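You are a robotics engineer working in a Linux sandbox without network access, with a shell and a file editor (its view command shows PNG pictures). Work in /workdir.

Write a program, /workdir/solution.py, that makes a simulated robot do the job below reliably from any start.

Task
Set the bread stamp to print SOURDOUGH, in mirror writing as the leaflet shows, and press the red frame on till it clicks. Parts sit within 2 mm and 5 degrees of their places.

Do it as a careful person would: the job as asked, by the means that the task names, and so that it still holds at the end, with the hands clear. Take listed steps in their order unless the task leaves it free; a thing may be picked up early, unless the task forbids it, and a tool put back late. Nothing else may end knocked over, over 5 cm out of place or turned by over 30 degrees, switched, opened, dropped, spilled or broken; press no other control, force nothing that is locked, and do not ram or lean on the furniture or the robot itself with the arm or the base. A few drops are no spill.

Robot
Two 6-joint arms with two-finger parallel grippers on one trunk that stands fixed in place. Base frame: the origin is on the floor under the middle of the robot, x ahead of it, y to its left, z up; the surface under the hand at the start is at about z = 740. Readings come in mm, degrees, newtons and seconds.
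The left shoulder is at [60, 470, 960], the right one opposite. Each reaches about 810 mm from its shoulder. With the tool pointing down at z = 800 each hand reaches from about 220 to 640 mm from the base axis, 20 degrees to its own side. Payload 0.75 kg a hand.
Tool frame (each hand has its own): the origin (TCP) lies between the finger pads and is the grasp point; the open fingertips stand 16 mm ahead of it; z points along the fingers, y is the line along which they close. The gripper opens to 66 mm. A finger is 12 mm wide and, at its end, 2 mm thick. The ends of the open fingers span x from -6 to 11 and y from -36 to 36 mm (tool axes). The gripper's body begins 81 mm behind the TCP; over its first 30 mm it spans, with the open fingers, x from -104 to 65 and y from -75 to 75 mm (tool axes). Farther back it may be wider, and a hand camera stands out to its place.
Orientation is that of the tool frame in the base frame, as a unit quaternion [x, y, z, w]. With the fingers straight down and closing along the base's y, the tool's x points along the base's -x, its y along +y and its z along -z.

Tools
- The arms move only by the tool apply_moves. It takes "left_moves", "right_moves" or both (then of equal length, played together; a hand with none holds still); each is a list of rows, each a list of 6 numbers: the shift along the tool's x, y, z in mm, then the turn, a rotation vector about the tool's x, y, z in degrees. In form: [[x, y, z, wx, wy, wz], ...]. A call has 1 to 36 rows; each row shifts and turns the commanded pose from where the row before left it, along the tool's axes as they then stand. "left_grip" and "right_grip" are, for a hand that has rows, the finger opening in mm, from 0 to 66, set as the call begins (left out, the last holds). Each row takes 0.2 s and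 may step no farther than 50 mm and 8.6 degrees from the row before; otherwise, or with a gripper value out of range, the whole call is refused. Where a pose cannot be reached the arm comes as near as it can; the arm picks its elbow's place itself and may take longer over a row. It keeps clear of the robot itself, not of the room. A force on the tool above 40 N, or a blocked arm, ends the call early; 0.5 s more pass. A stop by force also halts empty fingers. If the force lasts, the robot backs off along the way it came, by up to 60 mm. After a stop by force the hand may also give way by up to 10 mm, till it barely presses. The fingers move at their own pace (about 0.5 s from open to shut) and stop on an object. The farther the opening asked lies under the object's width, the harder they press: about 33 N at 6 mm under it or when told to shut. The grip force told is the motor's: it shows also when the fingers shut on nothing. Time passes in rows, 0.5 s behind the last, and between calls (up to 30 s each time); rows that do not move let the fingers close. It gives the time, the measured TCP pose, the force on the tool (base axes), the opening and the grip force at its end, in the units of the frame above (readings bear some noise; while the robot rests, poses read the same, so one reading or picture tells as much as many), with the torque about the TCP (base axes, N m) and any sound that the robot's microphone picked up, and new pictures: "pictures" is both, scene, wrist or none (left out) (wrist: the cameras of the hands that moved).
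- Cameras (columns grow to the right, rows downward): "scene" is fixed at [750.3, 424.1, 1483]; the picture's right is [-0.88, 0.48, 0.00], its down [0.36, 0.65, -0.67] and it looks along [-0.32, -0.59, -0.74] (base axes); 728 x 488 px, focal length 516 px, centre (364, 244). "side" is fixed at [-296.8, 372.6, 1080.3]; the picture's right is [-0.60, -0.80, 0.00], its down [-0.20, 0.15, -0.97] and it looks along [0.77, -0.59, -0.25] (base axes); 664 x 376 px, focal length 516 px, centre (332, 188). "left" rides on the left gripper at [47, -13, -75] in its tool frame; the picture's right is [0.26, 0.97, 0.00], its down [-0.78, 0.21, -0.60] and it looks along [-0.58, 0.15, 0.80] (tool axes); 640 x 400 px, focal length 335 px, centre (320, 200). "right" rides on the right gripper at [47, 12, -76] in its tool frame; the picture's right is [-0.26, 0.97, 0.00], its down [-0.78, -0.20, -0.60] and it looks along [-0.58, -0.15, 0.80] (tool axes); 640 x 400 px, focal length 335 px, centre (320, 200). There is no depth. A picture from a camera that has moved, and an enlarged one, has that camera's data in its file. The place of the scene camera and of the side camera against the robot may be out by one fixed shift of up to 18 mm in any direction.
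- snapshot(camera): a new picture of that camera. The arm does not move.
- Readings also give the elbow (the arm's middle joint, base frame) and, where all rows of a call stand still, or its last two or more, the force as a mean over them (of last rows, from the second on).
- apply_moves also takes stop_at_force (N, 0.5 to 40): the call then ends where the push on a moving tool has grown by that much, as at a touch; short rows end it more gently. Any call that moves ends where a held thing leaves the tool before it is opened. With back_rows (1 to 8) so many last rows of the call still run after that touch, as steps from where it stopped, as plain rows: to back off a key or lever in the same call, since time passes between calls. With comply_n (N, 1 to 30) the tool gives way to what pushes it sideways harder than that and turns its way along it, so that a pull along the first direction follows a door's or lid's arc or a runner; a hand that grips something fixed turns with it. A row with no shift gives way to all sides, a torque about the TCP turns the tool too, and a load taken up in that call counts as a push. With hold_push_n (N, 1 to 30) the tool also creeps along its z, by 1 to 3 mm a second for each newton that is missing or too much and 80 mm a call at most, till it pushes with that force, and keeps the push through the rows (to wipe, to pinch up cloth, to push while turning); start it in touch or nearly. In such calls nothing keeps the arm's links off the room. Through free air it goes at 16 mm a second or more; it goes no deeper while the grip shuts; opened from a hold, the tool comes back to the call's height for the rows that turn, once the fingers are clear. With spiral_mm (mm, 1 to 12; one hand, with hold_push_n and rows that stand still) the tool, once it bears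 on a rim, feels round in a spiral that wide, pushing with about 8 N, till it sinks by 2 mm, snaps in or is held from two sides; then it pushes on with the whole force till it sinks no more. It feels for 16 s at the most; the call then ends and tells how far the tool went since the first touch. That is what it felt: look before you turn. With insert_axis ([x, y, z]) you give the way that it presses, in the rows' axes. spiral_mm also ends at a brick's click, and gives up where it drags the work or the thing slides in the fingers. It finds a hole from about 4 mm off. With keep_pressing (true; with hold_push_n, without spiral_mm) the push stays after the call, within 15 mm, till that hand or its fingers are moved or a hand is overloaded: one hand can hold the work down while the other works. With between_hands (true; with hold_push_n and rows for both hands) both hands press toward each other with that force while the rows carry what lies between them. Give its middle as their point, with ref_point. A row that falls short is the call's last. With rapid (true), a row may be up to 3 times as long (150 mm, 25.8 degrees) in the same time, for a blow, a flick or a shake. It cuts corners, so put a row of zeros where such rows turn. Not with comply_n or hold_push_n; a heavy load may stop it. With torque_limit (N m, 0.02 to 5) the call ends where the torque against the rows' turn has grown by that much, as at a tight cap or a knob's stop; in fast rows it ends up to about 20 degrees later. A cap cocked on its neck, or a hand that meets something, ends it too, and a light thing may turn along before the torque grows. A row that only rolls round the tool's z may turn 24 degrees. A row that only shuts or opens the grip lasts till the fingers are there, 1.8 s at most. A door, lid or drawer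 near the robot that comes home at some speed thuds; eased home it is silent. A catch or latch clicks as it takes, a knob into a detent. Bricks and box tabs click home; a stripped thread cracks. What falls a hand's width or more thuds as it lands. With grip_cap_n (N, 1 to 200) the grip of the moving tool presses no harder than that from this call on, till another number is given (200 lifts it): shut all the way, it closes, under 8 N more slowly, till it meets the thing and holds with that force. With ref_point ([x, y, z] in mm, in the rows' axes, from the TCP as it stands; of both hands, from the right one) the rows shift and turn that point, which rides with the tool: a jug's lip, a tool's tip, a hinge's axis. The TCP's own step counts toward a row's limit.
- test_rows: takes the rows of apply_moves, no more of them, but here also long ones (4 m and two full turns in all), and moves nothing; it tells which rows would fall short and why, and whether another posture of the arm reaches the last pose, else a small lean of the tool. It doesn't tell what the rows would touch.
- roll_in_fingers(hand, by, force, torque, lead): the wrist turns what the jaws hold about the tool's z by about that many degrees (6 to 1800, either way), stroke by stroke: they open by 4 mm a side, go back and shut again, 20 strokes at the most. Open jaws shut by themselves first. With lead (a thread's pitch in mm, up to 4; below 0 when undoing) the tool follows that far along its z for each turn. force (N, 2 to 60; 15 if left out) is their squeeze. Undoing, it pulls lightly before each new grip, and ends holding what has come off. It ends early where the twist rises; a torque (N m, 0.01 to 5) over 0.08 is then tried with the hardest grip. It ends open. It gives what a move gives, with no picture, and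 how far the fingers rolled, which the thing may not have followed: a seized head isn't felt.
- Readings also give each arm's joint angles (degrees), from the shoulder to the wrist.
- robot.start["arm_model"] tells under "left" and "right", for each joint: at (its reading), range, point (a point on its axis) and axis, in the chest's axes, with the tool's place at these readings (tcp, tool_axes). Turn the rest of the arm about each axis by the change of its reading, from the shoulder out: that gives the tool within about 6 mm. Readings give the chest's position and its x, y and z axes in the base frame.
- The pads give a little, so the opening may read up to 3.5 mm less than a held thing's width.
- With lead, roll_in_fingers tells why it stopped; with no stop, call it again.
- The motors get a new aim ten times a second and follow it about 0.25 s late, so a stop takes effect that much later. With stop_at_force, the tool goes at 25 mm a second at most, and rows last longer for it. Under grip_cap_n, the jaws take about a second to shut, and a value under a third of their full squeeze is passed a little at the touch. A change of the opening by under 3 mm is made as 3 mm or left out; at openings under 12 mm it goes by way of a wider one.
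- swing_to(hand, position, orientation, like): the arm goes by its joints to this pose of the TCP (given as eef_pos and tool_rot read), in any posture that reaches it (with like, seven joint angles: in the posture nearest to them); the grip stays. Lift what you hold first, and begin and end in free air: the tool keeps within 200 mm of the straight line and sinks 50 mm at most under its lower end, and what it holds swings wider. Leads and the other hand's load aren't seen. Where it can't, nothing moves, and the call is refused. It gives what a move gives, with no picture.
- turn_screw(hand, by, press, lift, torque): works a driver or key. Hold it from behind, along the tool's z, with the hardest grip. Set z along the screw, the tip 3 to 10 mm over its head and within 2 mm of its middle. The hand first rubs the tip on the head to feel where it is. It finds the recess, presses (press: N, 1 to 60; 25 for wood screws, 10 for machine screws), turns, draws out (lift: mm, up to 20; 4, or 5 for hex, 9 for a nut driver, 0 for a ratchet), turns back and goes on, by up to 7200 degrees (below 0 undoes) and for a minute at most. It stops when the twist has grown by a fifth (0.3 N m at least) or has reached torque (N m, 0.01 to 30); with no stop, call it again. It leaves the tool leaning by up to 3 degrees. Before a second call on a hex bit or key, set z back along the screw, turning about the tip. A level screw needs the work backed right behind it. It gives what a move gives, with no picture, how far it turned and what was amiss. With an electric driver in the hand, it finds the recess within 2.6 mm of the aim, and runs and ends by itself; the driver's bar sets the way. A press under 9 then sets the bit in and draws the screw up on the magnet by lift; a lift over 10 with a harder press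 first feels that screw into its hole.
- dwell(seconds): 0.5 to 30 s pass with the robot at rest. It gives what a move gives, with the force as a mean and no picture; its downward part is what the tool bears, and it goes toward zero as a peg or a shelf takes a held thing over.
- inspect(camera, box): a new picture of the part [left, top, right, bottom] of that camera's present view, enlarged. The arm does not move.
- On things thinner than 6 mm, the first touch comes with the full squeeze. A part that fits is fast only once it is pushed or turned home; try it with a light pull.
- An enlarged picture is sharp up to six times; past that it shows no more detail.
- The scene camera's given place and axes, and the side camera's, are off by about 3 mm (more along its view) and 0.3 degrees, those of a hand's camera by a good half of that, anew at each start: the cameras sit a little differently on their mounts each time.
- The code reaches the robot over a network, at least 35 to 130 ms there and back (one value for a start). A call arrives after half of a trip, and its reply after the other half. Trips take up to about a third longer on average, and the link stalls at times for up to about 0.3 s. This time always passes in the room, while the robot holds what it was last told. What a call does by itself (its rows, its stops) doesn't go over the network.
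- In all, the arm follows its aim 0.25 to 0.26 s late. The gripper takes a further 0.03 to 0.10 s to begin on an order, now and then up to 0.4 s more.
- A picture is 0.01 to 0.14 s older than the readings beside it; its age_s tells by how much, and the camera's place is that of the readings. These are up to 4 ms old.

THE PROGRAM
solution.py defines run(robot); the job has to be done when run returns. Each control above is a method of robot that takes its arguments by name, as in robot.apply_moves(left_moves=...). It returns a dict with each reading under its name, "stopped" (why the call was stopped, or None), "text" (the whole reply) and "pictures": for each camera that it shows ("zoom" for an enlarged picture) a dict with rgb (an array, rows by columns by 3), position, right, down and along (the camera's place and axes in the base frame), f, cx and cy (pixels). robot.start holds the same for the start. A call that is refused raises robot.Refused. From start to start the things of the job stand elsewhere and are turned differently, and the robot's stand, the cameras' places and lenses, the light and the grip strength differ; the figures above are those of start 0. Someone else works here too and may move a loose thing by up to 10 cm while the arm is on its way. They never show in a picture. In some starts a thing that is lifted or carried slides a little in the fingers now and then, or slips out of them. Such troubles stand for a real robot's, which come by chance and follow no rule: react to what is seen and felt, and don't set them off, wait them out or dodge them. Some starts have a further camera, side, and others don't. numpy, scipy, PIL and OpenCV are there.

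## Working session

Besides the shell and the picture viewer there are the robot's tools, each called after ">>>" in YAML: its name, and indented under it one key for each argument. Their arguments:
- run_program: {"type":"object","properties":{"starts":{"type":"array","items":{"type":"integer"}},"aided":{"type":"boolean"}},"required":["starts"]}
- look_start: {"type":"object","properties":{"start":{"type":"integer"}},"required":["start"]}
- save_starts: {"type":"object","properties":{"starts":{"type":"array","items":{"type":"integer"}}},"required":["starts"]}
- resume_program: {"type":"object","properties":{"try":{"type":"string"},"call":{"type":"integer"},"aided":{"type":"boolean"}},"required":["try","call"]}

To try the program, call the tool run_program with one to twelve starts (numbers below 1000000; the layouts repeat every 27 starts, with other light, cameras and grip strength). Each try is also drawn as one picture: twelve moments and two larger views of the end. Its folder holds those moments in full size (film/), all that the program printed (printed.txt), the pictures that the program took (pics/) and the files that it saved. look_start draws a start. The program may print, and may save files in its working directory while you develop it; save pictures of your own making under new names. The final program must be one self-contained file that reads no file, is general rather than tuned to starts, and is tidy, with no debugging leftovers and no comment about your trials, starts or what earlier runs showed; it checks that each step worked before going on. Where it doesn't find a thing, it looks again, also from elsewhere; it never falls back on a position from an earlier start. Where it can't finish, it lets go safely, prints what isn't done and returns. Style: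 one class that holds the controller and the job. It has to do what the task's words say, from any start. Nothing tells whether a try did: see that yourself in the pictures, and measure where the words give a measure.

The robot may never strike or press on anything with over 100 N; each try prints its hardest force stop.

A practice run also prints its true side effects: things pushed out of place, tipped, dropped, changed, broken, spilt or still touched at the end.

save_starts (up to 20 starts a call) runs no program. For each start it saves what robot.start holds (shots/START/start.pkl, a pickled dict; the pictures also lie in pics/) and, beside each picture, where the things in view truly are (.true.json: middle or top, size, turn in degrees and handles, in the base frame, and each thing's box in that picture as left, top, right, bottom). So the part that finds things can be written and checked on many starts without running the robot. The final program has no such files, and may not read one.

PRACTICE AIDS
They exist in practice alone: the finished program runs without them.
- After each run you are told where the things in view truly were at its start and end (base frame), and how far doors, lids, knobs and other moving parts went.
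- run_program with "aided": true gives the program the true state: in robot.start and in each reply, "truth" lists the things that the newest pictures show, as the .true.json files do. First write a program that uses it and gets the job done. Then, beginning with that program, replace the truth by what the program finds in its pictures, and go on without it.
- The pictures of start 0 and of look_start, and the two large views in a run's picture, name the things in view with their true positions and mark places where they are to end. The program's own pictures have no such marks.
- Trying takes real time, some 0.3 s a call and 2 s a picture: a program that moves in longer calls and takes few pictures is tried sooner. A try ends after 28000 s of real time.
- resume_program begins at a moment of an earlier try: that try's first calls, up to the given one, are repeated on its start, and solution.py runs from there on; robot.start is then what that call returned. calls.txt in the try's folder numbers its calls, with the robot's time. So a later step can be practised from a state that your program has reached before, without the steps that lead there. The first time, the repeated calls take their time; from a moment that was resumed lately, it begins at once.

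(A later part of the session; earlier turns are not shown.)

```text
truly, at the end (base frame, mm): bread stamp block middle [417.0, -109.0, 758.0], turned -96.0 degrees; letter s block middle [407.0, -192.0, 774.0], turned 84.0 degrees; letter o block middle [419.0, -88.0, 774.0], turned -96.0 degrees; letter u block middle [412.0, -151.0, 774.0], turned -97.0 degrees; letter r block middle [414.0, -130.0, 774.0], turned -96.0 degrees; letter d block middle [417.0, -109.0, 774.0], turned -96.0 degrees; letter o block middle [410.0, -171.0, 774.0], turned -96.0 degrees; letter u block middle [421.0, -67.0, 774.0], turned -96.0 degrees; letter g block middle [424.0, -46.0, 774.0], turned -96.0 degrees; letter h block middle [426.0, -25.0, 774.0], turned -96.0 degrees; stamp frame middle [417.0, -109.0, 774.0], turned -96.0 degrees; green mailer right outer wall middle [352.0, 367.0, 741.0], turned to -0.0 degrees (shut 90.0, open 0.0); green mailer right front ear middle [270.0, 376.0, 741.0], turned to -0.0 degrees (shut 90.0, open 0.0); green mailer middle [352.0, 490.0, 741.0], turned -90.0 degrees; green mailer front wall middle [269.0, 490.0, 741.0], turned to 0.0 degrees (shut 90.0, open 0.0); green mailer right wall top middle [352.0, 335.0, 741.0], turned to 0.0 degrees (shut 90.0, open 0.0)
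truly, parts that move: green mailer right inner wall turns from 90 (shut) to 0 (open) degrees: 0 at the start, 0 to 0 on the way, 0 at the end; green mailer right outer wall turns from 90 (shut) to 0 (open) degrees: -0 at the start, -0 to -0 on the way, -0 at the end; green mailer right front ear turns from 90 (shut) to 0 (open) degrees: -0 at the start, -0 to -0 on the way, -0 at the end; green mailer front wall turns from 90 (shut) to 0 (open) degrees: 0 at the start, 0 to 0 on the way, 0 at the end; green mailer right wall top turns from 90 (shut) to 0 (open) degrees: 0 at the start, 0 to 0 on the way, 0 at the end; green mailer right back ear turns from 90 (shut) to 0 (open) degrees: 0 at the start, 0 to 0 on the way, 0 at the end
Setback: the U is not where it was
Done: the stamp prints SOURDOUGH, and the frame has clicked home.

start 107: the program ran to its end; ended at 674 s after 475 calls; force stops 0; side effects: none; picture: runs/042_start107/film.png
truly, at the start (base frame, mm): bread stamp block middle [436.0, -165.0, 758.0], turned -85.0 degrees; letter s block middle [366.0, -36.0, 753.0], turned -142.0 degrees; letter o block middle [451.0, 89.0, 753.0], turned 25.0 degrees; letter u block middle [363.0, -163.0, 753.0], turned 158.0 degrees; letter r block middle [601.0, -74.0, 753.0], turned 59.0 degrees; letter d block middle [290.0, -6.0, 753.0], turned 53.0 degrees; letter o block middle [346.0, 41.0, 753.0], turned -92.0 degrees; letter u block middle [286.0, 49.0, 753.0], turned -54.0 degrees; letter g block middle [351.0, -227.0, 753.0], turned 1.0 degrees; letter h block middle [479.0, 34.0, 753.0], turned 18.0 degrees; stamp frame middle [522.0, -157.0, 745.0], turned -88.0 degrees; thermometer middle [312.0, 205.0, 748.0],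 turned -82.0 degrees; letter y block middle [277.0, -155.0, 753.0], turned -85.0 degrees; letter e block middle [432.0, -335.0, 753.0], turned -98.0 degrees; green mailer right inner wall middle [352.0, 303.0, 741.0], turned to 0.0 degrees (shut 90.0, open 0.0); green mailer right wall top middle [352.0, 335.0, 741.0], turned to 0.0 degrees (shut 90.0, open 0.0)
truly, at the end (base frame, mm): bread stamp block middle [440.0, -157.0, 758.0], turned -87.0 degrees; letter s block middle [445.0, -241.0, 774.0], turned 93.0 degrees; letter o block middle [439.0, -136.0, 774.0], turned -87.0 degrees; letter u block middle [442.0, -199.0, 774.0], turned -87.0 degrees; letter r block middle [441.0, -178.0, 774.0], turned -87.0 degrees; letter d block middle [440.0, -157.0, 774.0], turned -87.0 degrees; letter o block middle [443.0, -220.0, 774.0], turned 93.0 degrees; letter u block middle [438.0, -116.0, 774.0], turned -87.0 degrees; letter g block middle [437.0, -95.0, 774.0], turned -87.0 degrees; letter h block middle [436.0, -73.0, 774.0], turned -87.0 degrees; stamp frame middle [440.0, -157.0, 774.0], turned -87.0 degrees; letter e block middle [432.0, -335.0, 753.0], turned -98.0 degrees; green mailer right inner wall middle [352.0, 303.0, 741.0], turned to 0.0 degrees (shut 90.0, open 0.0); thermometer middle [312.0, 205.0, 748.0], turned -82.0 degrees; salt box middle [487.0, 280.0, 748.0], turned -98.0 degrees; letter y block middle [277.0, -155.0, 753.0], turned -85.0 degrees
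truly, parts that move: green mailer right inner wall turns from 90 (shut) to 0 (open) degrees: 0 at the start, 0 to 0 on the way, 0 at the end; green mailer right wall top turns from 90 (shut) to 0 (open) degrees: 0 at the start, 0 to 0 on the way, 0 at the end; green mailer right outer wall turns from 90 (shut) to 0 (open) degrees: -0 at the start, -0 to -0 on the way, -0 at the end; green mailer right front ear turns from 90 (shut) to 0 (open) degrees: -0 at the start, -0 to -0 on the way, -0 at the end; green mailer front wall turns from 90 (shut) to 0 (open) degrees: 0 at the start, 0 to 0 on the way, 0 at the end; green mailer right back ear turns from 90 (shut) to 0 (open) degrees: 0 at the start, 0 to 0 on the way, 0 at the end; green mailer right lid wing turns from 90 (shut) to 0 (open) degrees: 0 at the start, 0 to 0 on the way, 0 at the end
Setback: the U is not where it was
Setback: the U cannot be found
Done: the stamp prints SOURDOUGH, and the frame has clicked home.

start 1008: the program ran to its end; ended at 580 s after 379 calls; force stops 0; side effects: none; picture: runs/042_start1008/film.png
truly, at the start (base frame, mm): bread stamp block middle [467.0, -93.0, 758.0], turned -85.0 degrees; letter s block middle [399.0, -41.0, 753.0], turned 122.0 degrees; letter o block middle [366.0, 14.0, 753.0], turned -123.0 degrees; letter u block middle [325.0, -333.0, 753.0], turned 54.0 degrees; letter r block middle [385.0, -185.0, 753.0], turned 76.0 degrees; letter d block middle [378.0, -93.0, 753.0], turned -115.0 degrees; letter o block middle [497.0, 166.0, 753.0], turned 85.0 degrees; letter u block middle [572.0, 100.0, 753.0], turned -36.0 degrees; letter g block middle [374.0, -415.0, 753.0], turned 134.0 degrees; letter h block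 middle [294.0, -272.0, 753.0], turned -151.0 degrees; stamp frame middle [593.0, -233.0, 745.0], turned -90.0 degrees; letter e block middle [482.0, -285.0, 753.0], turned -98.0 degrees; letter y block middle [327.0, -105.0, 753.0], turned -85.0 degrees; thermometer middle [362.0, 255.0, 748.0], turned -82.0 degrees; bread stamp leaflet middle [802.0, -202.0, 873.0], turned -95.0 degrees; green mailer right inner wall middle [402.0, 353.0, 741.0], turned to 0.0 degrees (shut 90.0, open 0.0)
truly, at the end (base frame, mm): bread stamp block middle [469.0, -91.0, 758.0], turned -86.0 degrees; letter s block middle [476.0, -175.0, 774.0], turned -86.0 degrees; letter o block middle [474.0, -154.0, 774.0], turned 94.0 degrees; letter u block middle [473.0, -133.0, 774.0], turned -86.0 degrees; letter r block middle [471.0, -112.0, 774.0], turned -86.0 degrees; letter d block middle [470.0, -91.0, 774.0], turned -86.0 degrees; letter o block middle [468.0, -70.0, 774.0], turned -86.0 degrees; letter u block middle [466.0, -49.0, 774.0], turned -86.0 degrees; letter g block middle [465.0, -28.0, 774.0], turned -86.0 degrees; letter h block middle [463.0, -7.0, 774.0], turned 94.0 degrees; stamp frame middle [469.0, -91.0, 774.0], turned -86.0 degrees; green mailer right front ear middle [320.0, 426.0, 741.0], turned to -0.0 degrees (shut 90.0, open 0.0); green mailer right outer wall middle [402.0, 417.0, 741.0], turned to -0.0 degrees (shut 90.0, open 0.0); green mailer right wall top middle [402.0, 385.0, 741.0], turned to 0.0 degrees (shut 90.0, open 0.0); green mailer right inner wall middle [402.0, 353.0, 741.0], turned to 0.0 degrees (shut 90.0, open 0.0); green mailer front wall middle [319.0, 540.0, 741.0], turned to 0.0 degrees (shut 90.0, open 0.0)
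truly, parts that move: green mailer right inner wall turns from 90 (shut) to 0 (open) degrees: 0 at the start, 0 to 0 on the way, 0 at the end; green mailer right front ear turns from 90 (shut) to 0 (open) degrees: -0 at the start, -0 to -0 on the way, -0 at the end; green mailer right outer wall turns from 90 (shut) to 0 (open) degrees: -0 at the start, -0 to -0 on the way, -0 at the end; green mailer right wall top turns from 90 (shut) to 0 (open) degrees: 0 at the start, 0 to 0 on the way, 0 at the end; green mailer front wall turns from 90 (shut) to 0 (open) degrees: 0 at the start, 0 to 0 on the way, 0 at the end; green mailer right back ear turns from 90 (shut) to 0 (open) degrees: 0 at the start, 0 to 0 on the way, 0 at the end
Done: the stamp prints SOURDOUGH, and the frame has clicked home.

start 2010: the program ran to its end; ended at 613 s after 402 calls; force stops 0; side effects: none; picture: runs/042_start2010/film.png
truly, at the start (base frame, mm): bread stamp block middle [466.0, -85.0, 758.0], turned -84.0 degrees; letter s block middle [451.0, 145.0, 753.0], turned 44.0 degrees; letter o block middle [291.0, 99.0, 753.0], turned -76.0 degrees; letter u block middle [378.0, -84.0, 753.0], turned -121.0 degrees; letter r block middle [406.0, 74.0, 753.0], turned 134.0 degrees; letter d block middle [395.0, 151.0, 753.0], turned 22.0 degrees; letter o block middle [366.0, -38.0, 753.0], turned 128.0 degrees; letter u block middle [340.0, -196.0, 753.0], turned 9.0 degrees; letter g block middle [460.0, -415.0, 753.0], turned 44.0 degrees; letter h block middle [384.0, -167.0, 753.0], turned -15.0 degrees; stamp frame middle [602.0, -160.0, 745.0], turned -84.0 degrees; letter e block middle [482.0, -285.0, 753.0], turned -98.0 degrees; thermometer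 middle [362.0, 255.0, 748.0], turned -82.0 degrees; letter y block middle [327.0, -105.0, 753.0], turned -85.0 degrees; green mailer right inner wall middle [402.0, 353.0, 741.0], turned to 0.0 degrees (shut 90.0, open 0.0); green mailer right wall top middle [402.0, 385.0, 741.0], turned to 0.0 degrees (shut 90.0, open 0.0)
truly, at the end (base frame, mm): bread stamp block middle [467.0, -84.0, 758.0], turned -84.0 degrees; letter s block middle [475.0, -167.0, 774.0], turned -84.0 degrees; letter o block middle [464.0, -63.0, 774.0], turned -84.0 degrees; letter u block middle [471.0, -125.0, 774.0], turned -84.0 degrees; letter r block middle [469.0, -105.0, 774.0], turned -84.0 degrees; letter d block middle [467.0, -84.0, 774.0], turned -84.0 degrees; letter o block middle [473.0, -146.0, 774.0], turned -84.0 degrees; letter u block middle [462.0, -42.0, 774.0], turned -84.0 degrees; letter g block middle [460.0, -21.0, 774.0], turned -84.0 degrees; letter h block middle [458.0, 0.0, 774.0], turned 96.0 degrees; stamp frame middle [467.0, -84.0, 774.0], turned -84.0 degrees; green mailer right outer wall middle [402.0, 417.0, 741.0], turned to -0.0 degrees (shut 90.0, open 0.0); green mailer right wall top middle [402.0, 385.0, 741.0], turned to 0.0 degrees (shut 90.0, open 0.0); green mailer right inner wall middle [402.0, 353.0, 741.0], turned to 0.0 degrees (shut 90.0, open 0.0); thermometer middle [362.0, 255.0, 748.0], turned -82.0 degrees; green mailer right back ear middle [483.0, 426.0, 741.0], turned to 0.0 degrees (shut 90.0, open 0.0)
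truly, parts that move: green mailer right inner wall turns from 90 (shut) to 0 (open) degrees: 0 at the start, 0 to 0 on the way, 0 at the end; green mailer right wall top turns from 90 (shut) to 0 (open) degrees: 0 at the start, 0 to 0 on the way, 0 at the end; green mailer right front ear turns from 90 (shut) to 0 (open) degrees: -0 at the start, -0 to -0 on the way, -0 at the end; green mailer right outer wall turns from 90 (shut) to 0 (open) degrees: -0 at the start, -0 to -0 on the way, -0 at the end; green mailer right back ear turns from 90 (shut) to 0 (open) degrees: 0 at the start, 0 to 0 on the way, 0 at the end
Done: the stamp prints SOURDOUGH, and the frame has clicked home.

start 3012: the program ran to its end; ended at 579 s after 395 calls; force stops 0; side effects: none; picture: runs/042_start3012/film.png
truly, at the start (base frame, mm): bread stamp block middle [481.0, -130.0, 758.0], turned -85.0 degrees; letter s block middle [481.0, 27.0, 753.0], turned 129.0 degrees; letter o block middle [600.0, -291.0, 753.0], turned 152.0 degrees; letter u block middle [409.0, -301.0, 753.0], turned 175.0 degrees; letter r block middle [355.0, -190.0, 753.0], turned 94.0 degrees; letter d block middle [277.0, -195.0, 753.0], turned -74.0 degrees; letter o block middle [335.0, 106.0, 753.0], turned 66.0 degrees; letter u block middle [402.0, -217.0, 753.0], turned 159.0 degrees; letter g block middle [357.0, -225.0, 753.0], turned -88.0 degrees; letter h block middle [386.0, -53.0, 753.0], turned 96.0 degrees; stamp frame middle [578.0, -76.0, 745.0], turned -82.0 degrees; letter e block middle [482.0, -335.0, 753.0], turned -98.0 degrees; thermometer middle [362.0, 205.0, 748.0], turned -82.0 degrees; letter y block middle [327.0, -155.0, 753.0], turned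 -85.0 degrees; green mailer right inner wall middle [402.0, 303.0, 741.0], turned to 0.0 degrees (shut 90.0, open 0.0); green mailer right wall top middle [402.0, 335.0, 741.0], turned to 0.0 degrees (shut 90.0, open 0.0)
truly, at the end (base frame, mm): bread stamp block middle [483.0, -130.0, 758.0], turned -85.0 degrees; letter s block middle [491.0, -213.0, 774.0], turned -85.0 degrees; letter o block middle [489.0, -192.0, 774.0], turned -85.0 degrees; letter u block middle [480.0, -88.0, 774.0], turned -85.0 degrees; letter r block middle [485.0, -150.0, 774.0], turned -85.0 degrees; letter d block middle [483.0, -130.0, 774.0], turned -85.0 degrees; letter o block middle [481.0, -109.0, 774.0], turned 95.0 degrees; letter u block middle [487.0, -171.0, 774.0], turned -85.0 degrees; letter g block middle [478.0, -67.0, 774.0], turned -85.0 degrees; letter h block middle [476.0, -46.0, 774.0], turned 95.0 degrees; stamp frame middle [483.0, -130.0, 774.0], turned -85.0 degrees; green mailer right outer wall middle [402.0, 367.0, 741.0], turned to -0.0 degrees (shut 90.0, open 0.0); green mailer middle [402.0, 490.0, 741.0], turned -90.0 degrees; green mailer right wall top middle [402.0, 335.0, 741.0], turned to 0.0 degrees (shut 90.0, open 0.0); green mailer right inner wall middle [402.0, 303.0, 741.0], turned to 0.0 degrees (shut 90.0, open 0.0); letter e block middle [482.0, -335.0, 753.0], turned -98.0 degrees
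truly, parts that move: green mailer right inner wall turns from 90 (shut) to 0 (open) degrees: 0 at the start, 0 to 0 on the way, 0 at the end; green mailer right wall top turns from 90 (shut) to 0 (open) degrees: 0 at the start, 0 to 0 on the way, 0 at the end; green mailer right front ear turns from 90 (shut) to 0 (open) degrees: -0 at the start, -0 to -0 on the way, -0 at the end; green mailer front wall turns from 90 (shut) to 0 (open) degrees: 0 at the start, 0 to 0 on the way, 0 at the end; green mailer right outer wall turns from 90 (shut) to 0 (open) degrees: -0 at the start, -0 to -0 on the way, -0 at the end; green mailer right back ear turns from 90 (shut) to 0 (open) degrees: 0 at the start, 0 to 0 on the way, 0 at the end
Done: the stamp prints SOURDOUGH, and the frame has clicked home.

start 4014: the program ran to its end; ended at 664 s after 440 calls; force stops 0; side effects: none; picture: runs/042_start4014/film.png
truly, at the start (base frame, mm): bread stamp block middle [478.0, -120.0, 758.0], turned -91.0 degrees; letter s block middle [282.0, -170.0, 753.0], turned 22.0 degrees; letter o block middle [500.0, 55.0, 753.0], turned 125.0 degrees; letter u block middle [437.0, -335.0, 753.0], turned 41.0 degrees; letter r block middle [405.0, 110.0, 753.0], turned 124.0 degrees; letter d block middle [393.0, -238.0, 753.0], turned 133.0 degrees; letter o block middle [400.0, -167.0, 753.0], turned 174.0 degrees; letter u block middle [533.0, 157.0, 753.0], turned -39.0 degrees; letter g block middle [388.0, 22.0, 753.0], turned -33.0 degrees; letter h block middle [437.0, 39.0, 753.0], turned -100.0 degrees; stamp frame middle [557.0, -216.0, 745.0], turned 91.0 degrees; letter e block middle [482.0, -285.0, 753.0], turned -98.0 degrees;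 thermometer middle [362.0, 255.0, 748.0], turned -82.0 degrees; letter y block middle [327.0, -105.0, 753.0], turned -85.0 degrees; green mailer right inner wall middle [401.0, 354.0, 741.0], turned to 0.0 degrees (shut 90.0, open 0.0); green mailer right wall top middle [401.0, 385.0, 741.0], turned to 0.0 degrees (shut 90.0, open 0.0)
truly, at the end (base frame, mm): bread stamp block middle [477.0, -120.0, 758.0], turned -91.0 degrees; letter s block middle [476.0, -204.0, 774.0], turned -91.0 degrees; letter o block middle [477.0, -99.0, 774.0], turned -91.0 degrees; letter u block middle [477.0, -162.0, 774.0], turned -91.0 degrees; letter r block middle [477.0, -141.0, 774.0], turned -91.0 degrees; letter d block middle [477.0, -120.0, 774.0], turned -91.0 degrees; letter o block middle [476.0, -183.0, 774.0], turned -91.0 degrees; letter u block middle [478.0, -78.0, 774.0], turned -91.0 degrees; letter g block middle [478.0, -57.0, 774.0], turned -91.0 degrees; letter h block middle [478.0, -36.0, 774.0], turned -91.0 degrees; stamp frame middle [477.0, -120.0, 774.0], turned 89.0 degrees; green mailer right front ear middle [320.0, 427.0, 741.0], turned to -0.0 degrees (shut 90.0, open 0.0); green mailer right outer wall middle [401.0, 418.0, 741.0], turned to -0.0 degrees (shut 90.0, open 0.0); green mailer right wall top middle [401.0, 385.0, 741.0], turned to 0.0 degrees (shut 90.0, open 0.0); green mailer right inner wall middle [401.0, 354.0, 741.0], turned to 0.0 degrees (shut 90.0, open 0.0); green mailer front wall middle [319.0, 540.0, 741.0], turned to 0.0 degrees (shut 90.0, open 0.0)
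truly, parts that move: green mailer right inner wall turns from 90 (shut) to 0 (open) degrees: 0 at the start, 0 to 0 on the way, 0 at the end; green mailer right wall top turns from 90 (shut) to 0 (open) degrees: 0 at the start, 0 to 0 on the way, 0 at the end; green mailer right front ear turns from 90 (shut) to 0 (open) degrees: -0 at the start, -0 to -0 on the way, -0 at the end; green mailer right outer wall turns from 90 (shut) to 0 (open) degrees: -0 at the start, -0 to -0 on the way, -0 at the end; green mailer front wall turns from 90 (shut) to 0 (open) degrees: 0 at the start, 0 to 0 on the way, 0 at the end
Done: the stamp prints SOURDOUGH, and the frame has clicked home.

start 5016: the program ran to its end; ended at 733 s after 488 calls; force stops 1, the hardest at 40 N; side effects: none; picture: runs/042_start5016/film.png
truly, at the start (base frame, mm): bread stamp block middle [498.0, -68.0, 758.0], turned -88.0 degrees; letter s block middle [408.0, 1.0, 753.0], turned 69.0 degrees; letter o block middle [415.0, -352.0, 753.0], turned -14.0 degrees; letter u block middle [297.0, -40.0, 753.0], turned 72.0 degrees; letter r block middle [415.0, -109.0, 753.0], turned -138.0 degrees; letter d block middle [579.0, -210.0, 753.0], turned 128.0 degrees; letter o block middle [472.0, 116.0, 753.0], turned -113.0 degrees; letter u block middle [378.0, 56.0, 753.0], turned 102.0 degrees; letter g block middle [302.0, -263.0, 753.0], turned 138.0 degrees; letter h block middle [410.0, -199.0, 753.0], turned 103.0 degrees; stamp frame middle [602.0, -43.0, 745.0], turned -104.0 degrees; letter e block middle [482.0, -285.0, 753.0], turned -98.0 degrees; letter y block middle [327.0, -105.0, 753.0], turned -85.0 degrees; thermometer middle [362.0, 255.0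, 748.0], turned -82.0 degrees; green mailer right inner wall middle [402.0, 353.0, 741.0], turned to 0.0 degrees (shut 90.0, open 0.0); bread stamp leaflet middle [799.0, -129.0, 873.0], turned -81.0 degrees
truly, at the end (base frame, mm): bread stamp block middle [501.0, -64.0, 758.0], turned -89.0 degrees; letter s block middle [503.0, -149.0, 774.0], turned -89.0 degrees; letter o block middle [502.0, -128.0, 774.0], turned 91.0 degrees; letter u block middle [502.0, -107.0, 774.0], turned -89.0 degrees; letter r block middle [501.0, -86.0, 774.0], turned -89.0 degrees; letter d block middle [501.0, -65.0, 774.0], turned -89.0 degrees; letter o block middle [500.0, -44.0, 774.0], turned -89.0 degrees; letter u block middle [500.0, -22.0, 774.0], turned -89.0 degrees; letter g block middle [499.0, -2.0, 774.0], turned -89.0 degrees; letter h block middle [499.0, 19.0, 774.0], turned 91.0 degrees; stamp frame middle [501.0, -64.0, 774.0], turned 91.0 degrees; green mailer right front ear middle [320.0, 426.0, 741.0], turned to -0.0 degrees (shut 90.0, open 0.0); green mailer right inner wall middle [402.0, 353.0, 741.0], turned to 0.0 degrees (shut 90.0, open 0.0); thermometer middle [362.0, 255.0, 748.0], turned -82.0 degrees; letter e block middle [482.0, -285.0, 753.0], turned -98.0 degrees; salt box middle [537.0, 330.0, 748.0], turned -98.0 degrees
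truly, parts that move: green mailer right inner wall turns from 90 (shut) to 0 (open) degrees: 0 at the start, 0 to 0 on the way, 0 at the end; green mailer right front ear turns from 90 (shut) to 0 (open) degrees: -0 at the start, -0 to -0 on the way, -0 at the end; green mailer right outer wall turns from 90 (shut) to 0 (open) degrees: -0 at the start, -0 to -0 on the way, -0 at the end; green mailer right wall top turns from 90 (shut) to 0 (open) degrees: 0 at the start, 0 to 0 on the way, 0 at the end; green mailer right back ear turns from 90 (shut) to 0 (open) degrees: 0 at the start, 0 to 0 on the way, 0 at the end; green mailer front wall turns from 90 (shut) to 0 (open) degrees: 0 at the start, 0 to 0 on the way, 0 at the end
Setback: the G is not where it was
Setback: the right arm was stopped: stopped in row 7 (right hand): the held thing left the tool; the commanded pose is now the measured one
Setback: the frame is not in the fingers
Done: the stamp prints SOURDOUGH, and the frame has clicked home.

start 6018: the program ran to its end; ended at 610 s after 393 calls; force stops 0; side effects: none; picture: runs/042_start6018/film.png
truly, at the start (base frame, mm): bread stamp block middle [417.0, -169.0, 758.0], turned -89.0 degrees; letter s block middle [323.0, -27.0, 753.0], turned -55.0 degrees; letter o block middle [325.0, 21.0, 753.0], turned 122.0 degrees; letter u block middle [524.0, -290.0, 753.0], turned -153.0 degrees; letter r block middle [398.0, 109.0, 753.0], turned -51.0 degrees; letter d block middle [263.0, -271.0, 753.0], turned 113.0 degrees; letter o block middle [268.0, 136.0, 753.0], turned 88.0 degrees; letter u block middle [343.0, -96.0, 753.0], turned -179.0 degrees; letter g block middle [473.0, -201.0, 753.0], turned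 168.0 degrees; letter h block middle [310.0, 98.0, 753.0], turned 117.0 degrees; stamp frame middle [509.0, -18.0, 745.0], turned 91.0 degrees; thermometer middle [312.0, 205.0, 748.0], turned -82.0 degrees; letter y block middle [277.0, -155.0, 753.0], turned -85.0 degrees; letter e block middle [432.0, -335.0, 753.0], turned -98.0 degrees; green mailer right inner wall middle [351.0, 303.0, 741.0], turned to 0.0 degrees (shut 90.0, open 0.0); salt box middle [487.0, 280.0, 748.0], turned -98.0 degrees
truly, at the end (base frame, mm): bread stamp block middle [421.0, -163.0, 758.0], turned -89.0 degrees; letter s block middle [422.0, -247.0, 774.0], turned 91.0 degrees; letter o block middle [422.0, -226.0, 774.0], turned -89.0 degrees; letter u block middle [420.0, -121.0, 774.0], turned -89.0 degrees; letter r block middle [421.0, -184.0, 774.0], turned -89.0 degrees; letter d block middle [421.0, -163.0, 774.0], turned -89.0 degrees; letter o block middle [421.0, -142.0, 774.0], turned -89.0 degrees; letter u block middle [422.0, -205.0, 774.0], turned -89.0 degrees; letter g block middle [420.0, -100.0, 774.0], turned -89.0 degrees; letter h block middle [420.0, -79.0, 774.0], turned -89.0 degrees; stamp frame middle [421.0, -163.0, 774.0], turned 91.0 degrees; green mailer right outer wall middle [351.0, 368.0, 741.0], turned to -0.0 degrees (shut 90.0, open 0.0); green mailer middle [351.0, 490.0, 741.0], turned -90.0 degrees; green mailer right front ear middle [270.0, 376.0, 741.0], turned to -0.0 degrees (shut 90.0, open 0.0); green mailer right wall top middle [351.0, 335.0, 741.0], turned to 0.0 degrees (shut 90.0, open 0.0); letter e block middle [432.0, -335.0, 753.0], turned -98.0 degrees
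truly, parts that move: green mailer right inner wall turns from 90 (shut) to 0 (open) degrees: 0 at the start, 0 to 0 on the way, 0 at the end; green mailer right outer wall turns from 90 (shut) to 0 (open) degrees: -0 at the start, -0 to -0 on the way, -0 at the end; green mailer right front ear turns from 90 (shut) to 0 (open) degrees: -0 at the start, -0 to -0 on the way, -0 at the end; green mailer front wall turns from 90 (shut) to 0 (open) degrees: 0 at the start, 0 to 0 on the way, 0 at the end; green mailer right wall top turns from 90 (shut) to 0 (open) degrees: 0 at the start, 0 to 0 on the way, 0 at the end; green mailer right back ear turns from 90 (shut) to 0 (open) degrees: 0 at the start, 0 to 0 on the way, 0 at the end
Setback: the H is not where it was
Done: the stamp prints SOURDOUGH, and the frame has clicked home.

start 7020: the program ran to its end; ended at 654 s after 416 calls; force stops 0; side effects: none; picture: runs/042_start7020/film.png
truly, at the start (base frame, mm): bread stamp block middle [479.0, -119.0, 758.0], turned -93.0 degrees; letter s block middle [495.0, 133.0, 753.0], turned -174.0 degrees; letter o block middle [345.0, -208.0, 753.0], turned 108.0 degrees; letter u block middle [320.0, -19.0, 753.0], turned 71.0 degrees; letter r block middle [412.0, -144.0, 753.0], turned 164.0 degrees; letter d block middle [557.0, 60.0, 753.0], turned -113.0 degrees; letter o block middle [380.0, -54.0, 753.0], turned 1.0 degrees; letter u block middle [419.0, -296.0, 753.0], turned 148.0 degrees; letter g block middle [306.0, -257.0, 753.0], turned -142.0 degrees; letter h block middle [384.0, 194.0, 753.0], turned -45.0 degrees; stamp frame middle [599.0, -123.0, 745.0], turned -94.0 degrees; letter y block middle [327.0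, -105.0, 753.0], turned -85.0 degrees; letter e block middle [482.0, -285.0, 753.0], turned -98.0 degrees; thermometer middle [362.0, 255.0, 748.0], turned -82.0 degrees; green mailer right inner wall middle [402.0, 353.0, 741.0], turned to 0.0 degrees (shut 90.0, open 0.0); salt box middle [537.0, 330.0, 748.0], turned -98.0 degrees
truly, at the end (base frame, mm): bread stamp block middle [478.0, -118.0, 758.0], turned -94.0 degrees; letter s block middle [472.0, -201.0, 774.0], turned 86.0 degrees; letter o block middle [473.0, -181.0, 774.0], turned -94.0 degrees; letter u block middle [475.0, -160.0, 774.0], turned -94.0 degrees; letter r block middle [476.0, -139.0, 774.0], turned -94.0 degrees; letter d block middle [478.0, -118.0, 774.0], turned -94.0 degrees; letter o block middle [479.0, -97.0, 774.0], turned 86.0 degrees; letter u block middle [481.0, -76.0, 774.0], turned -94.0 degrees; letter g block middle [482.0, -55.0, 774.0], turned -94.0 degrees; letter h block middle [484.0, -34.0, 774.0], turned -94.0 degrees; stamp frame middle [478.0, -118.0, 774.0], turned -94.0 degrees; green mailer right front ear middle [320.0, 426.0, 741.0], turned to -0.0 degrees (shut 90.0, open 0.0); green mailer right outer wall middle [402.0, 417.0, 741.0], turned to -0.0 degrees (shut 90.0, open 0.0); green mailer right wall top middle [402.0, 385.0, 741.0], turned to 0.0 degrees (shut 90.0, open 0.0); green mailer right inner wall middle [402.0, 353.0, 741.0], turned to 0.0 degrees (shut 90.0, open 0.0); green mailer front wall middle [319.0, 540.0, 741.0], turned to 0.0 degrees (shut 90.0, open 0.0)
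truly, parts that move: green mailer right inner wall turns from 90 (shut) to 0 (open) degrees: 0 at the start, 0 to 0 on the way, 0 at the end; green mailer right front ear turns from 90 (shut) to 0 (open) degrees: -0 at the start, -0 to -0 on the way, -0 at the end; green mailer right outer wall turns from 90 (shut) to 0 (open) degrees: -0 at the start, -0 to -0 on the way, -0 at the end; green mailer right wall top turns from 90 (shut) to 0 (open) degrees: 0 at the start, 0 to 0 on the way, 0 at the end; green mailer front wall turns from 90 (shut) to 0 (open) degrees: 0 at the start, 0 to 0 on the way, 0 at the end
Done: the stamp prints SOURDOUGH, and the frame has clicked home.
```

```bash
cd /workdir && cmp solution.py dev/keep/final_042.py && echo same && wc -l solution.py && ls runs | tail -15 && ls runs/042_start5016 && cat runs/042_start107/printed.txt runs/042_start104/printed.txt runs/042_start5016/printed.txt
```

```text
same
1736 solution.py
041_start97
041_start98
041_start99
042_start1008
042_start103
042_start104
042_start105
042_start106
042_start107
042_start2010
042_start3012
042_start4014
042_start5016
042_start6018
042_start7020
calls.txt
film
film.png
pics
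printed.txt
solution.py
Setback: the U is not where it was
Setback: the U cannot be found
Done: the stamp prints SOURDOUGH, and the frame has clicked home.
Setback: the frame would not go into its place
Done: the stamp prints SOURDOUGH, and the frame has clicked home.
Setback: the G is not where it was
Setback: the right arm was stopped: stopped in row 7 (right hand): the held thing left the tool; the commanded pose is now the measured one
Setback: the frame is not in the fingers
Done: the stamp prints SOURDOUGH, and the frame has clicked home.
```

```bash
cd /workdir && sed -n 1,420p solution.py
```

```text
"""Sets the bread stamp to print SOURDOUGH and presses its red frame on.

The hand cameras survey the table. Each letter is then carried to its pocket and lowered into it by
sight; last, the frame is laid round the letters and pushed till its click is heard. The arms' readings
are not exact, so every part is found in a close picture, by its edges, just before it is touched.
"""

import itertools
import re

import cv2
import numpy as np
from scipy import ndimage
from scipy.spatial import ConvexHull
from scipy.spatial.transform import Rotation


# ---------------------------------------------------------------- poses (4 x 4, mm and degrees)

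def shift(x=0.0, y=0.0, z=0.0):
    pose = np.eye(4)
    pose[:3, 3] = x, y, z
    return pose


def turn(x=0.0, y=0.0, z=0.0):
    """The turn by a rotation vector."""
    pose = np.eye(4)
    pose[:3, :3] = Rotation.from_rotvec([x, y, z], degrees=True).as_matrix()
    return pose


def inv(pose):
    return np.linalg.inv(pose)


def carry(pose, points):
    return np.asarray(points, float) @ pose[:3, :3].T + pose[:3, 3]


def twist(pose):
    """Shift and rotation vector of a pose, as six numbers."""
    return np.r_[pose[:3, 3], Rotation.from_matrix(pose[:3, :3]).as_rotvec(degrees=True)]


def untwist(six):
    return shift(*six[:3]) @ turn(*six[3:])


def heading(pose):
    return np.degrees(np.arctan2(pose[1, 0], pose[0, 0]))


def lean(pose):
    return np.degrees(np.arccos(np.clip(pose[2, 2], -1, 1)))


def facing(pose, other):
    """A pose, or the same after half a turn if that is nearer to another's heading."""
    return pose if pose[:3, 0] @ other[:3, 0] >= 0 else pose @ turn(z=180)


def wrap(angle, period=360.0):
    return (angle + period / 2) % period - period / 2


def norm(vectors):
    return np.linalg.norm(vectors, axis=-1)


def box(x, y, z):
    """Corners of the box with these (low, high) extents."""
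    return np.array(list(itertools.product(x, y, z)), float)


def planes(corners):
    """Face planes of the convex solid round some corners."""
    return np.unique(ConvexHull(corners).equations.round(6), axis=0)


def hidden(points, eye, solid, margin=0.0):
    """Which points a convex solid, grown by a margin, hides from the eye."""
    near = points @ solid[:, :3].T + solid[:, 3] - margin
    far = solid[:, :3] @ eye + solid[:, 3] - margin
    cut = near / np.where(np.abs(near - far) < 1e-9, 1e-9, near - far)
    enter = np.where((near > 0) & (far <= 0), cut, 0.0).max(axis=1)
    leave = np.where((near <= 0) & (far > 0), cut, 1.0).min(axis=1)
    return (enter < leave) & ~((near > 0) & (far > 0)).any(axis=1)


# ---------------------------------------------------------------- the parts (mm)

WORD = "SOURDOUGH"
TABLE_Z = 740.0

# A letter: origin under the middle of its foot, y toward the top of the glyph.
FOOT = (8.5, 13.0, 7.5)             # half length, half width, height
BODY = (8.5, 9.5, 23.5)
BEVEL = 0.8
GLYPH_TOP = 26.5
STROKE = 2.4
GLYPHS = {                          # middle lines of the mirrored strokes
    "S": [[(-5.1, 4.2), (-2.6, 6.6), (2.6, 6.6), (5.1, 4.2), (5.1, 2.2), (2.6, 0.3), (-2.6, -0.3), (-5.1, -2.2),
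           (-5.1, -4.2), (-2.6, -6.6), (2.6, -6.6), (5.1, -4.2)]],
    "O": [[(2.0, 6.6), (5.1, 3.3), (5.1, -3.3), (2.0, -6.6), (-2.0, -6.6), (-5.1, -3.3), (-5.1, 3.3), (-2.0, 6.6),
           (2.0, 6.6)]],
    "U": [[(5.1, 6.6), (5.1, -3.3), (2.0, -6.6), (-2.0, -6.6), (-5.1, -3.3), (-5.1, 6.6)]],
    "R": [[(5.1, -6.6), (5.1, 6.6), (-2.6, 6.6), (-5.1, 4.6), (-5.1, 1.8), (-2.6, -0.2), (5.1, -0.2)],
          [(-0.5, -0.2), (-5.1, -6.6)]],
    "D": [[(5.1, 6.6), (-1.0, 6.6), (-5.1, 2.6), (-5.1, -2.6), (-1.0, -6.6), (5.1, -6.6), (5.1, 6.6)]],
    "G": [[(-5.1, 4.0), (-2.0, 6.6), (2.0, 6.6), (5.1, 3.3), (5.1, -3.3), (2.0, -6.6), (-2.6, -6.6), (-5.1, -4.0),
           (-5.1, -0.6), (-0.5, -0.6)]],
    "H": [[(5.1, 6.6), (5.1, -6.6)], [(-5.1, 6.6), (-5.1, -6.6)], [(-5.1, 0.0), (5.1, 0.0)]],
    "E": [[(-5.1, 6.6), (5.1, 6.6), (5.1, -6.6), (-5.1, -6.6)], [(5.1, 0.0), (-3.0, 0.0)]],
    "Y": [[(5.1, 6.6), (0.0, 0.0), (-5.1, 6.6)], [(0.0, 0.0), (0.0, -6.6)]],
}
SYMMETRIC = "SOH"                   # the same after half a turn

# The stamp block: origin in the middle of its top face, x toward the word's first letter.
BLOCK = (115.0, 27.0, 30.0)
BLOCK_CORNER = 8.3
PITCH = 21.0
MOUTH = (9.93, 14.43)               # half sizes of a pocket at the top of its chamfer
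CHAMFER = 1.18
POCKET_DEPTH = 7.8
PIN = (104.5, 2.9, 6.2)             # place along x, radius, height

# The frame: origin in the middle of its underside.
FRAME = (113.5, 22.0, 9.6)
FRAME_CORNER = 6.2
WINDOW = (94.0, 10.3)
WINDOW_CHAMFER = 1.2
HOLE = 3.2
STAMP_HEIGHT = BLOCK[2] - POCKET_DEPTH + GLYPH_TOP


def flat(pose, height=0.0):
    """The level pose at a height above the table that is nearest to a pose."""
    return shift(pose[0, 3], pose[1, 3], TABLE_Z + height) @ turn(z=heading(pose))

# ---------------------------------------------------------------- edges that the parts show

# An edge sample is a row: its middle (3), half its length (3), a way across it (3), and the change
# of colour expected along that way.
ANY, DARKER, MOSTLY_DARKER, LESS_RED = range(4)
UP = np.array([0.0, 0.0, 1.0])


def edge(start, end, across, kind, piece=4.0):
    """Samples along a straight edge."""
    start, end = np.array(start, float), np.array(end, float)
    count = max(1, round(norm(end - start) / piece))
    stretch = (end - start) / count
    rows = np.empty((count, 10))
    rows[:, :3] = start + (np.arange(count)[:, None] + 0.5) * stretch
    rows[:, 3:] = np.r_[0.4 * stretch, across, kind]
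    return rows


def rim(half_x, half_y, corner=0.0, trim=0.0):
    """The sides of a level, rounded rectangle, each as (start, end, outward normal)."""
    sides = []
    for quarter in range(4):
        long, wide = (half_x, half_y) if quarter % 2 == 0 else (half_y, half_x)
        spin = turn(z=90 * quarter)[:3, :3]
        ends = [(long, -wide + corner + trim, 0), (long, wide - corner - trim, 0)]
        sides.append((spin @ ends[0], spin @ ends[1], spin[:, 0]))
        for angle in np.radians([15, 45, 75]) if corner else ():
            out = np.array([np.cos(angle), np.sin(angle), 0])
            middle = np.array([long - corner, wide - corner, 0]) + corner * out
            along = 0.15 * corner * np.cross(UP, out)
            sides.append((spin @ (middle - along), spin @ (middle + along), spin @ out))
    return sides


def ring(centre, radius, kind, inward=False):
    """Samples round a level circle."""
    rows = []
    for angle in np.radians(np.arange(0, 360, 45)):
        out = np.array([np.cos(angle), np.sin(angle), 0])
        rows.append(np.r_[centre + radius * out, 0.15 * radius * np.cross(UP, out), -out if inward else out, kind])
    return np.array(rows)


def glyph_mask(letter, scale, half=10.0):
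    """The glyph as a picture, with rows along y and columns along x."""
    size = round(2 * half * scale)
    mask = np.zeros((size, size), np.uint8)

    def fixed(points):
        return np.round(((np.array(points) + half) * scale - 0.5) * 16).astype(np.int32)

    radius = STROKE / 2 - 0.5 / scale
    for line in map(np.array, GLYPHS[letter]):
        is_open = (line[0] != line[-1]).any()
        for k, (start, end) in enumerate(zip(line, line[1:])):
            along = (end - start) / norm(end - start) * radius
            side = np.array([-along[1], along[0]])
            cv2.circle(mask, tuple(map(int, fixed(end))), round(radius * scale * 16), 1, -1, shift=4)
            start = start - along * (is_open and k == 0)
            end = end + along * (is_open and k == len(line) - 2)
            cv2.fillConvexPoly(mask, fixed([start + side, end + side, end - side, start - side]), 1, shift=4)
    return mask


def glyph_outline(letter, scale=40):
    """Signed distance from the glyph, with points on its outline and their outward normals."""
    mask = glyph_mask(letter, scale)
    field = ndimage.distance_transform_edt(1 - mask) - ndimage.distance_transform_edt(mask)
    field = ndimage.gaussian_filter(field / scale, 3)
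    slope = np.stack(np.gradient(field)[::-1], -1) * scale
    pixels = np.vstack([c[::scale, 0] for c in cv2.findContours(mask, cv2.RETR_LIST, cv2.CHAIN_APPROX_NONE)[0]])
    normals = slope[pixels[:, 1], pixels[:, 0]]
    straight = norm(normals) > 0.97
    normals = normals[straight] / norm(normals[straight])[:, None]
    points = (pixels[straight] + 0.5) / scale - 10 - normals * field[pixels[straight, 1], pixels[straight, 0], None]
    return field, points, normals


OUTLINES = {letter: glyph_outline(letter) for letter in GLYPHS}
FOOT_BOX = box((-FOOT[0], FOOT[0]), (-FOOT[1], FOOT[1]), (0, FOOT[2]))
BODY_BOX = box((-BODY[0], BODY[0]), (-BODY[1], BODY[1]), (0, BODY[2] - BEVEL))
GLYPH_BOX = box((-6.3, 6.3), (-7.8, 7.8), (0, GLYPH_TOP))
LETTER_SOLIDS = [planes(FOOT_BOX), planes(BODY_BOX)]
LETTER_HULL = planes(np.vstack([BODY_BOX, GLYPH_BOX]))


def on_glyph(letter, points, eye, heights, margin):
    """Which lines of sight through the points meet the glyph at any of these heights."""
    field = OUTLINES[letter][0]
    meets = np.zeros(len(points), bool)
    for z in heights:
        xy = points[:, :2] + (eye[:2] - points[:, :2]) * ((z - points[:, 2]) / (eye[2] - points[:, 2]))[:, None]
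        cell = np.clip(((xy + 10) * len(field) / 20).astype(int), 0, len(field) - 1)
        meets |= field[cell[:, 1], cell[:, 0]] < margin
    return meets


def letter_edges(letter, eye):
    """The edges of a letter that can be seen from the eye."""
    rows = []
    shoulder = BODY[2] - BEVEL
    for start, end, out in rim(*BODY[:2], trim=1.0):
        rows.append(edge(start + UP * shoulder, end + UP * shoulder, out, ANY, 2.5))
    for start, end, out in rim(*FOOT[:2], trim=0.5):
        if out @ (eye - start) > 0 or eye[2] < 0:
            rows.append(edge(start, end, out, ANY, 2.5))
        if abs(out[1]) > 0.5:
            rows.append(edge(start + UP * FOOT[2], end + UP * FOOT[2], out, ANY, 2.5))
    for sx, sy in itertools.product((-1, 1), repeat=2):
        rows.append(edge((sx * BODY[0], sy * BODY[1], FOOT[2]), (sx * BODY[0], sy * BODY[1], shoulder), UP, ANY, 2.5))
        rows.append(edge((sx * FOOT[0], sy * FOOT[1], 0), (sx * FOOT[0], sy * FOOT[1], FOOT[2]), UP, ANY, 2.5))
        rows.append(edge((sx * FOOT[0], sy * BODY[1], FOOT[2]), (sx * FOOT[0], sy * FOOT[1], FOOT[2]), UP, ANY))
    rows = np.vstack(rows)
    for solid in LETTER_SOLIDS:
        rows = rows[~hidden(rows[:, :3], eye, solid, -0.05)]
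    if eye[2] < GLYPH_TOP + 15:
        return rows
    levels = np.linspace(BODY[2], GLYPH_TOP, 7)
    rows = rows[~on_glyph(letter, rows[:, :3], eye, levels, 0.4)]
    _, points, normals = OUTLINES[letter]
    near_side = ((eye[:2] - points) * normals).sum(1) > 0
    middle = np.c_[points, np.where(near_side, BODY[2], GLYPH_TOP)]
    across = np.c_[-normals, np.zeros(len(points))]
    glyph = np.c_[middle, 0.3 * np.cross(UP, across), across, np.full(len(points), DARKER)]
    return np.vstack([rows, glyph[~on_glyph(letter, middle - 0.4 * across, eye, levels, 0.2)]])


def pocket_x(index):
    return (len(WORD) // 2 - index) * PITCH


def block_parts():
    """The block's edges that always show, and those that show only from the side they face."""
    always, sided = [], []
    for start, end, out in rim(*BLOCK[:2], BLOCK_CORNER):
        always.append(edge(start, end, out, ANY, 6))
        sided.append(edge(start - UP * BLOCK[2], end - UP * BLOCK[2], out, ANY, 12))
    for index in range(len(WORD)):
        centre = np.array([pocket_x(index), 0, 0])
        for start, end, out in rim(*MOUTH, trim=1.0):
            always.append(edge(centre + start, centre + end, -out, MOSTLY_DARKER, 6))
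    for side in (-1, 1):
        always.append(ring(np.array([side * PIN[0], 0, PIN[2]]), PIN[1] - 1.0, MOSTLY_DARKER))
    return np.vstack(always), np.vstack(sided)


def pocket_walls():
    """Upper and lower edges of the pockets' walls; 'across' is the way that a wall faces."""
    upper, lower = [], []
    for index in range(len(WORD)):
        centre = np.array([pocket_x(index), 0, 0])
        for start, end, out in rim(MOUTH[0] - CHAMFER, MOUTH[1] - CHAMFER, trim=1.0):
            upper.append(edge(centre + start - UP * CHAMFER, centre + end - UP * CHAMFER, -out, DARKER, 6))
            lower.append(edge(centre + start - UP * POCKET_DEPTH, centre + end - UP * POCKET_DEPTH, -out, DARKER, 6))
    return np.vstack(upper), np.vstack(lower)


BLOCK_TOP, BLOCK_BASE = block_parts()
WALL_TOP, WALL_BASE = pocket_walls()


def facing_part(rows, eye):
    """How squarely the face under each edge looks at the eye."""
    sight = eye - rows[:, :3]
    return (sight * rows[:, 6:9]).sum(1) / norm(sight)


def block_edges(eye):
    """The edges of the empty block that can be seen from the eye."""
    upper, lower = WALL_TOP.copy(), WALL_BASE.copy()
    faces = facing_part(upper, eye)
    upper[faces < 0.04, 9] = ANY
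    at_rim = lower[:, :3] + (eye - lower[:, :3]) * ((POCKET_DEPTH - CHAMFER) / (eye[2] + POCKET_DEPTH))
    inside = ((np.abs(at_rim[:, 0] - np.round(lower[:, 0] / PITCH) * PITCH) < MOUTH[0] - CHAMFER)
              & (np.abs(at_rim[:, 1]) < MOUTH[1] - CHAMFER))
    lower[:, 6:9] *= -1
    return np.vstack([BLOCK_TOP, BLOCK_BASE[facing_part(BLOCK_BASE, eye) > 0.05], upper[faces > -0.45],
                      lower[inside & (faces > 0.06)]])


def pocket_pose(index):
    return shift(pocket_x(index), 0, -POCKET_DEPTH)


def stamp_edges(eye, letters):
    """The edges of the block with these letters in its first pockets."""
    rows = block_edges(eye)
    filled = (rows[:, 2] < -0.1) & (rows[:, 2] > -BLOCK[2] + 1) & (rows[:, 0] > pocket_x(len(letters) - 0.5))
    rows = [rows[~filled]]
    for index, letter in enumerate(letters):
        own = letter_edges(letter, eye - pocket_pose(index)[:3, 3])
        own[:, :3] += pocket_pose(index)[:3, 3]
        rows.append(own[own[:, 2] > 1])
    rows = np.vstack(rows)
    for index in range(len(letters)):
        local = rows[:, :3] - pocket_pose(index)[:3, 3]
        own = (np.abs(local[:, :2]) < np.add(BODY[:2], 0.1)).all(1)
        rows = rows[own | ~hidden(local, eye - pocket_pose(index)[:3, 3], LETTER_HULL, 0.2)]
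    return rows


def frame_parts():
    """The edges of the frame's top face, and those of its two holes."""
    top = [edge(start + UP * FRAME[2], end + UP * FRAME[2], out, LESS_RED, 6)
           for start, end, out in rim(*FRAME[:2], FRAME_CORNER)]
    top += [edge(start + UP * FRAME[2], end + UP * FRAME[2], -out, LESS_RED, 5)
            for start, end, out in rim(*WINDOW, trim=0.5)]
    holes = [ring(np.array([side * PIN[0], 0, FRAME[2]]), HOLE, DARKER, inward=True) for side in (-1, 1)]
    return np.vstack(top), np.vstack(holes)


FRAME_TOP, FRAME_HOLES = frame_parts()


def frame_edges(eye):
    """The edges of the frame that can be seen from the eye."""
    top = FRAME_TOP.copy()
    faces = facing_part(top, eye) > 0.04
    top[faces, 9] = MOSTLY_DARKER
    base = top[faces]
    base[:, 2] = np.where((np.abs(base[:, :2]) < np.add(WINDOW, 0.1)).all(1), WINDOW_CHAMFER, 0)
    base[:, 6:9] *= -1
    at_top = base[:, :3] + (eye - base[:, :3]) * (FRAME[2] / eye[2])
    in_window = (np.abs(base[:, :2]) < np.add(WINDOW, 0.1)).all(1)
    return np.vstack([top, FRAME_HOLES, base[~in_window | (np.abs(at_top[:, :2]) < WINDOW).all(1)]])


# ---------------------------------------------------------------- fitting a part to a picture

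def project(view, points):
    """Pixels and depths of base-frame points."""
    offset = np.asarray(points, float) - view["position"]
    depth = np.maximum(offset @ view["along"], 1.0)
    pixels = np.stack([offset @ view["right"], offset @ view["down"]], -1) * (view["f"] / depth[..., None])
    return pixels + (view["cx"], view["cy"]), depth


def in_picture(view, pixels, border=0.0):
    size = np.array(view["rgb"].shape[1::-1])
    return ((pixels > border) & (pixels < size - border)).all(-1)


def colours_at(image, pixels):
    pixels = (pixels - 0.5).astype(np.float32)
    return cv2.remap(image, pixels[..., 0], pixels[..., 1], cv2.INTER_LINEAR, borderMode=cv2.BORDER_REPLICATE)


def edge_candidates(view, pose, rows, pivot, reach, blockers):
    """Search a picture across each edge sample. Gives the samples that can be seen, how a change of
    the pose moves them, and the offsets (mm) and strengths of the best colour steps near each."""
    points = carry(pose, rows[:, :3])
    pixels, depth = project(view, points)
    seen = in_picture(view, pixels, 4) & (depth > 20)
    for solid, margin in itertools.chain(view["fingers"], blockers):
        seen &= ~hidden(points, view["position"], solid, margin)
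    line = project(view, points + rows[:, 3:6] @ pose[:3, :3].T)[0] - pixels
    seen &= norm(line) > 0.2 * norm(rows[:, 3:6]) * view["f"] / depth
    if seen.sum() < 6:
        return None
    rows, points, pixels, depth, line = rows[seen], points[seen], pixels[seen], depth[seen], line[seen]
    normal = line[:, ::-1] * (1, -1) / norm(line)[:, None]
    across = project(view, points + 0.1 * rows[:, 6:9] @ pose[:3, :3].T)[0] - pixels
    normal *= np.where((normal * across).sum(1) < 0, -1, 1)[:, None]
    pixel_mm = depth / view["f"]
    stride = max(0.7, reach / np.median(pixel_mm) / 60)
    count = int(reach / np.median(pixel_mm) / stride) + 5
    steps = np.arange(-count, count + 1) * stride
    spots = pixels[:, None] + steps[:, None] * normal[:, None]
    image = view["rgb"].astype(np.float32)
    profile = np.mean([colours_at(image, spots + t * line[:, None]) for t in np.linspace(-1, 1, 7)], axis=0)
    level = ndimage.gaussian_filter1d(profile.mean(2), 2.5, axis=1) + 25
    step = 4 * ndimage.gaussian_filter1d(profile, 1.3, axis=1, order=1)
    grey = step.mean(2)
    tint = step - grey[..., None] * profile / (profile.mean(2, keepdims=True) + 5)
    size = np.sqrt(grey ** 2 + 3 * (tint ** 2).sum(2))
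    red = step[..., 0] - step[..., 1]
    kind = rows[:, 9, None]
    answer = np.select([kind == DARKER, kind == MOSTLY_DARKER, kind == LESS_RED],
                       [-grey, np.where(grey < 0, size, 0.3 * size), -red], size)
```

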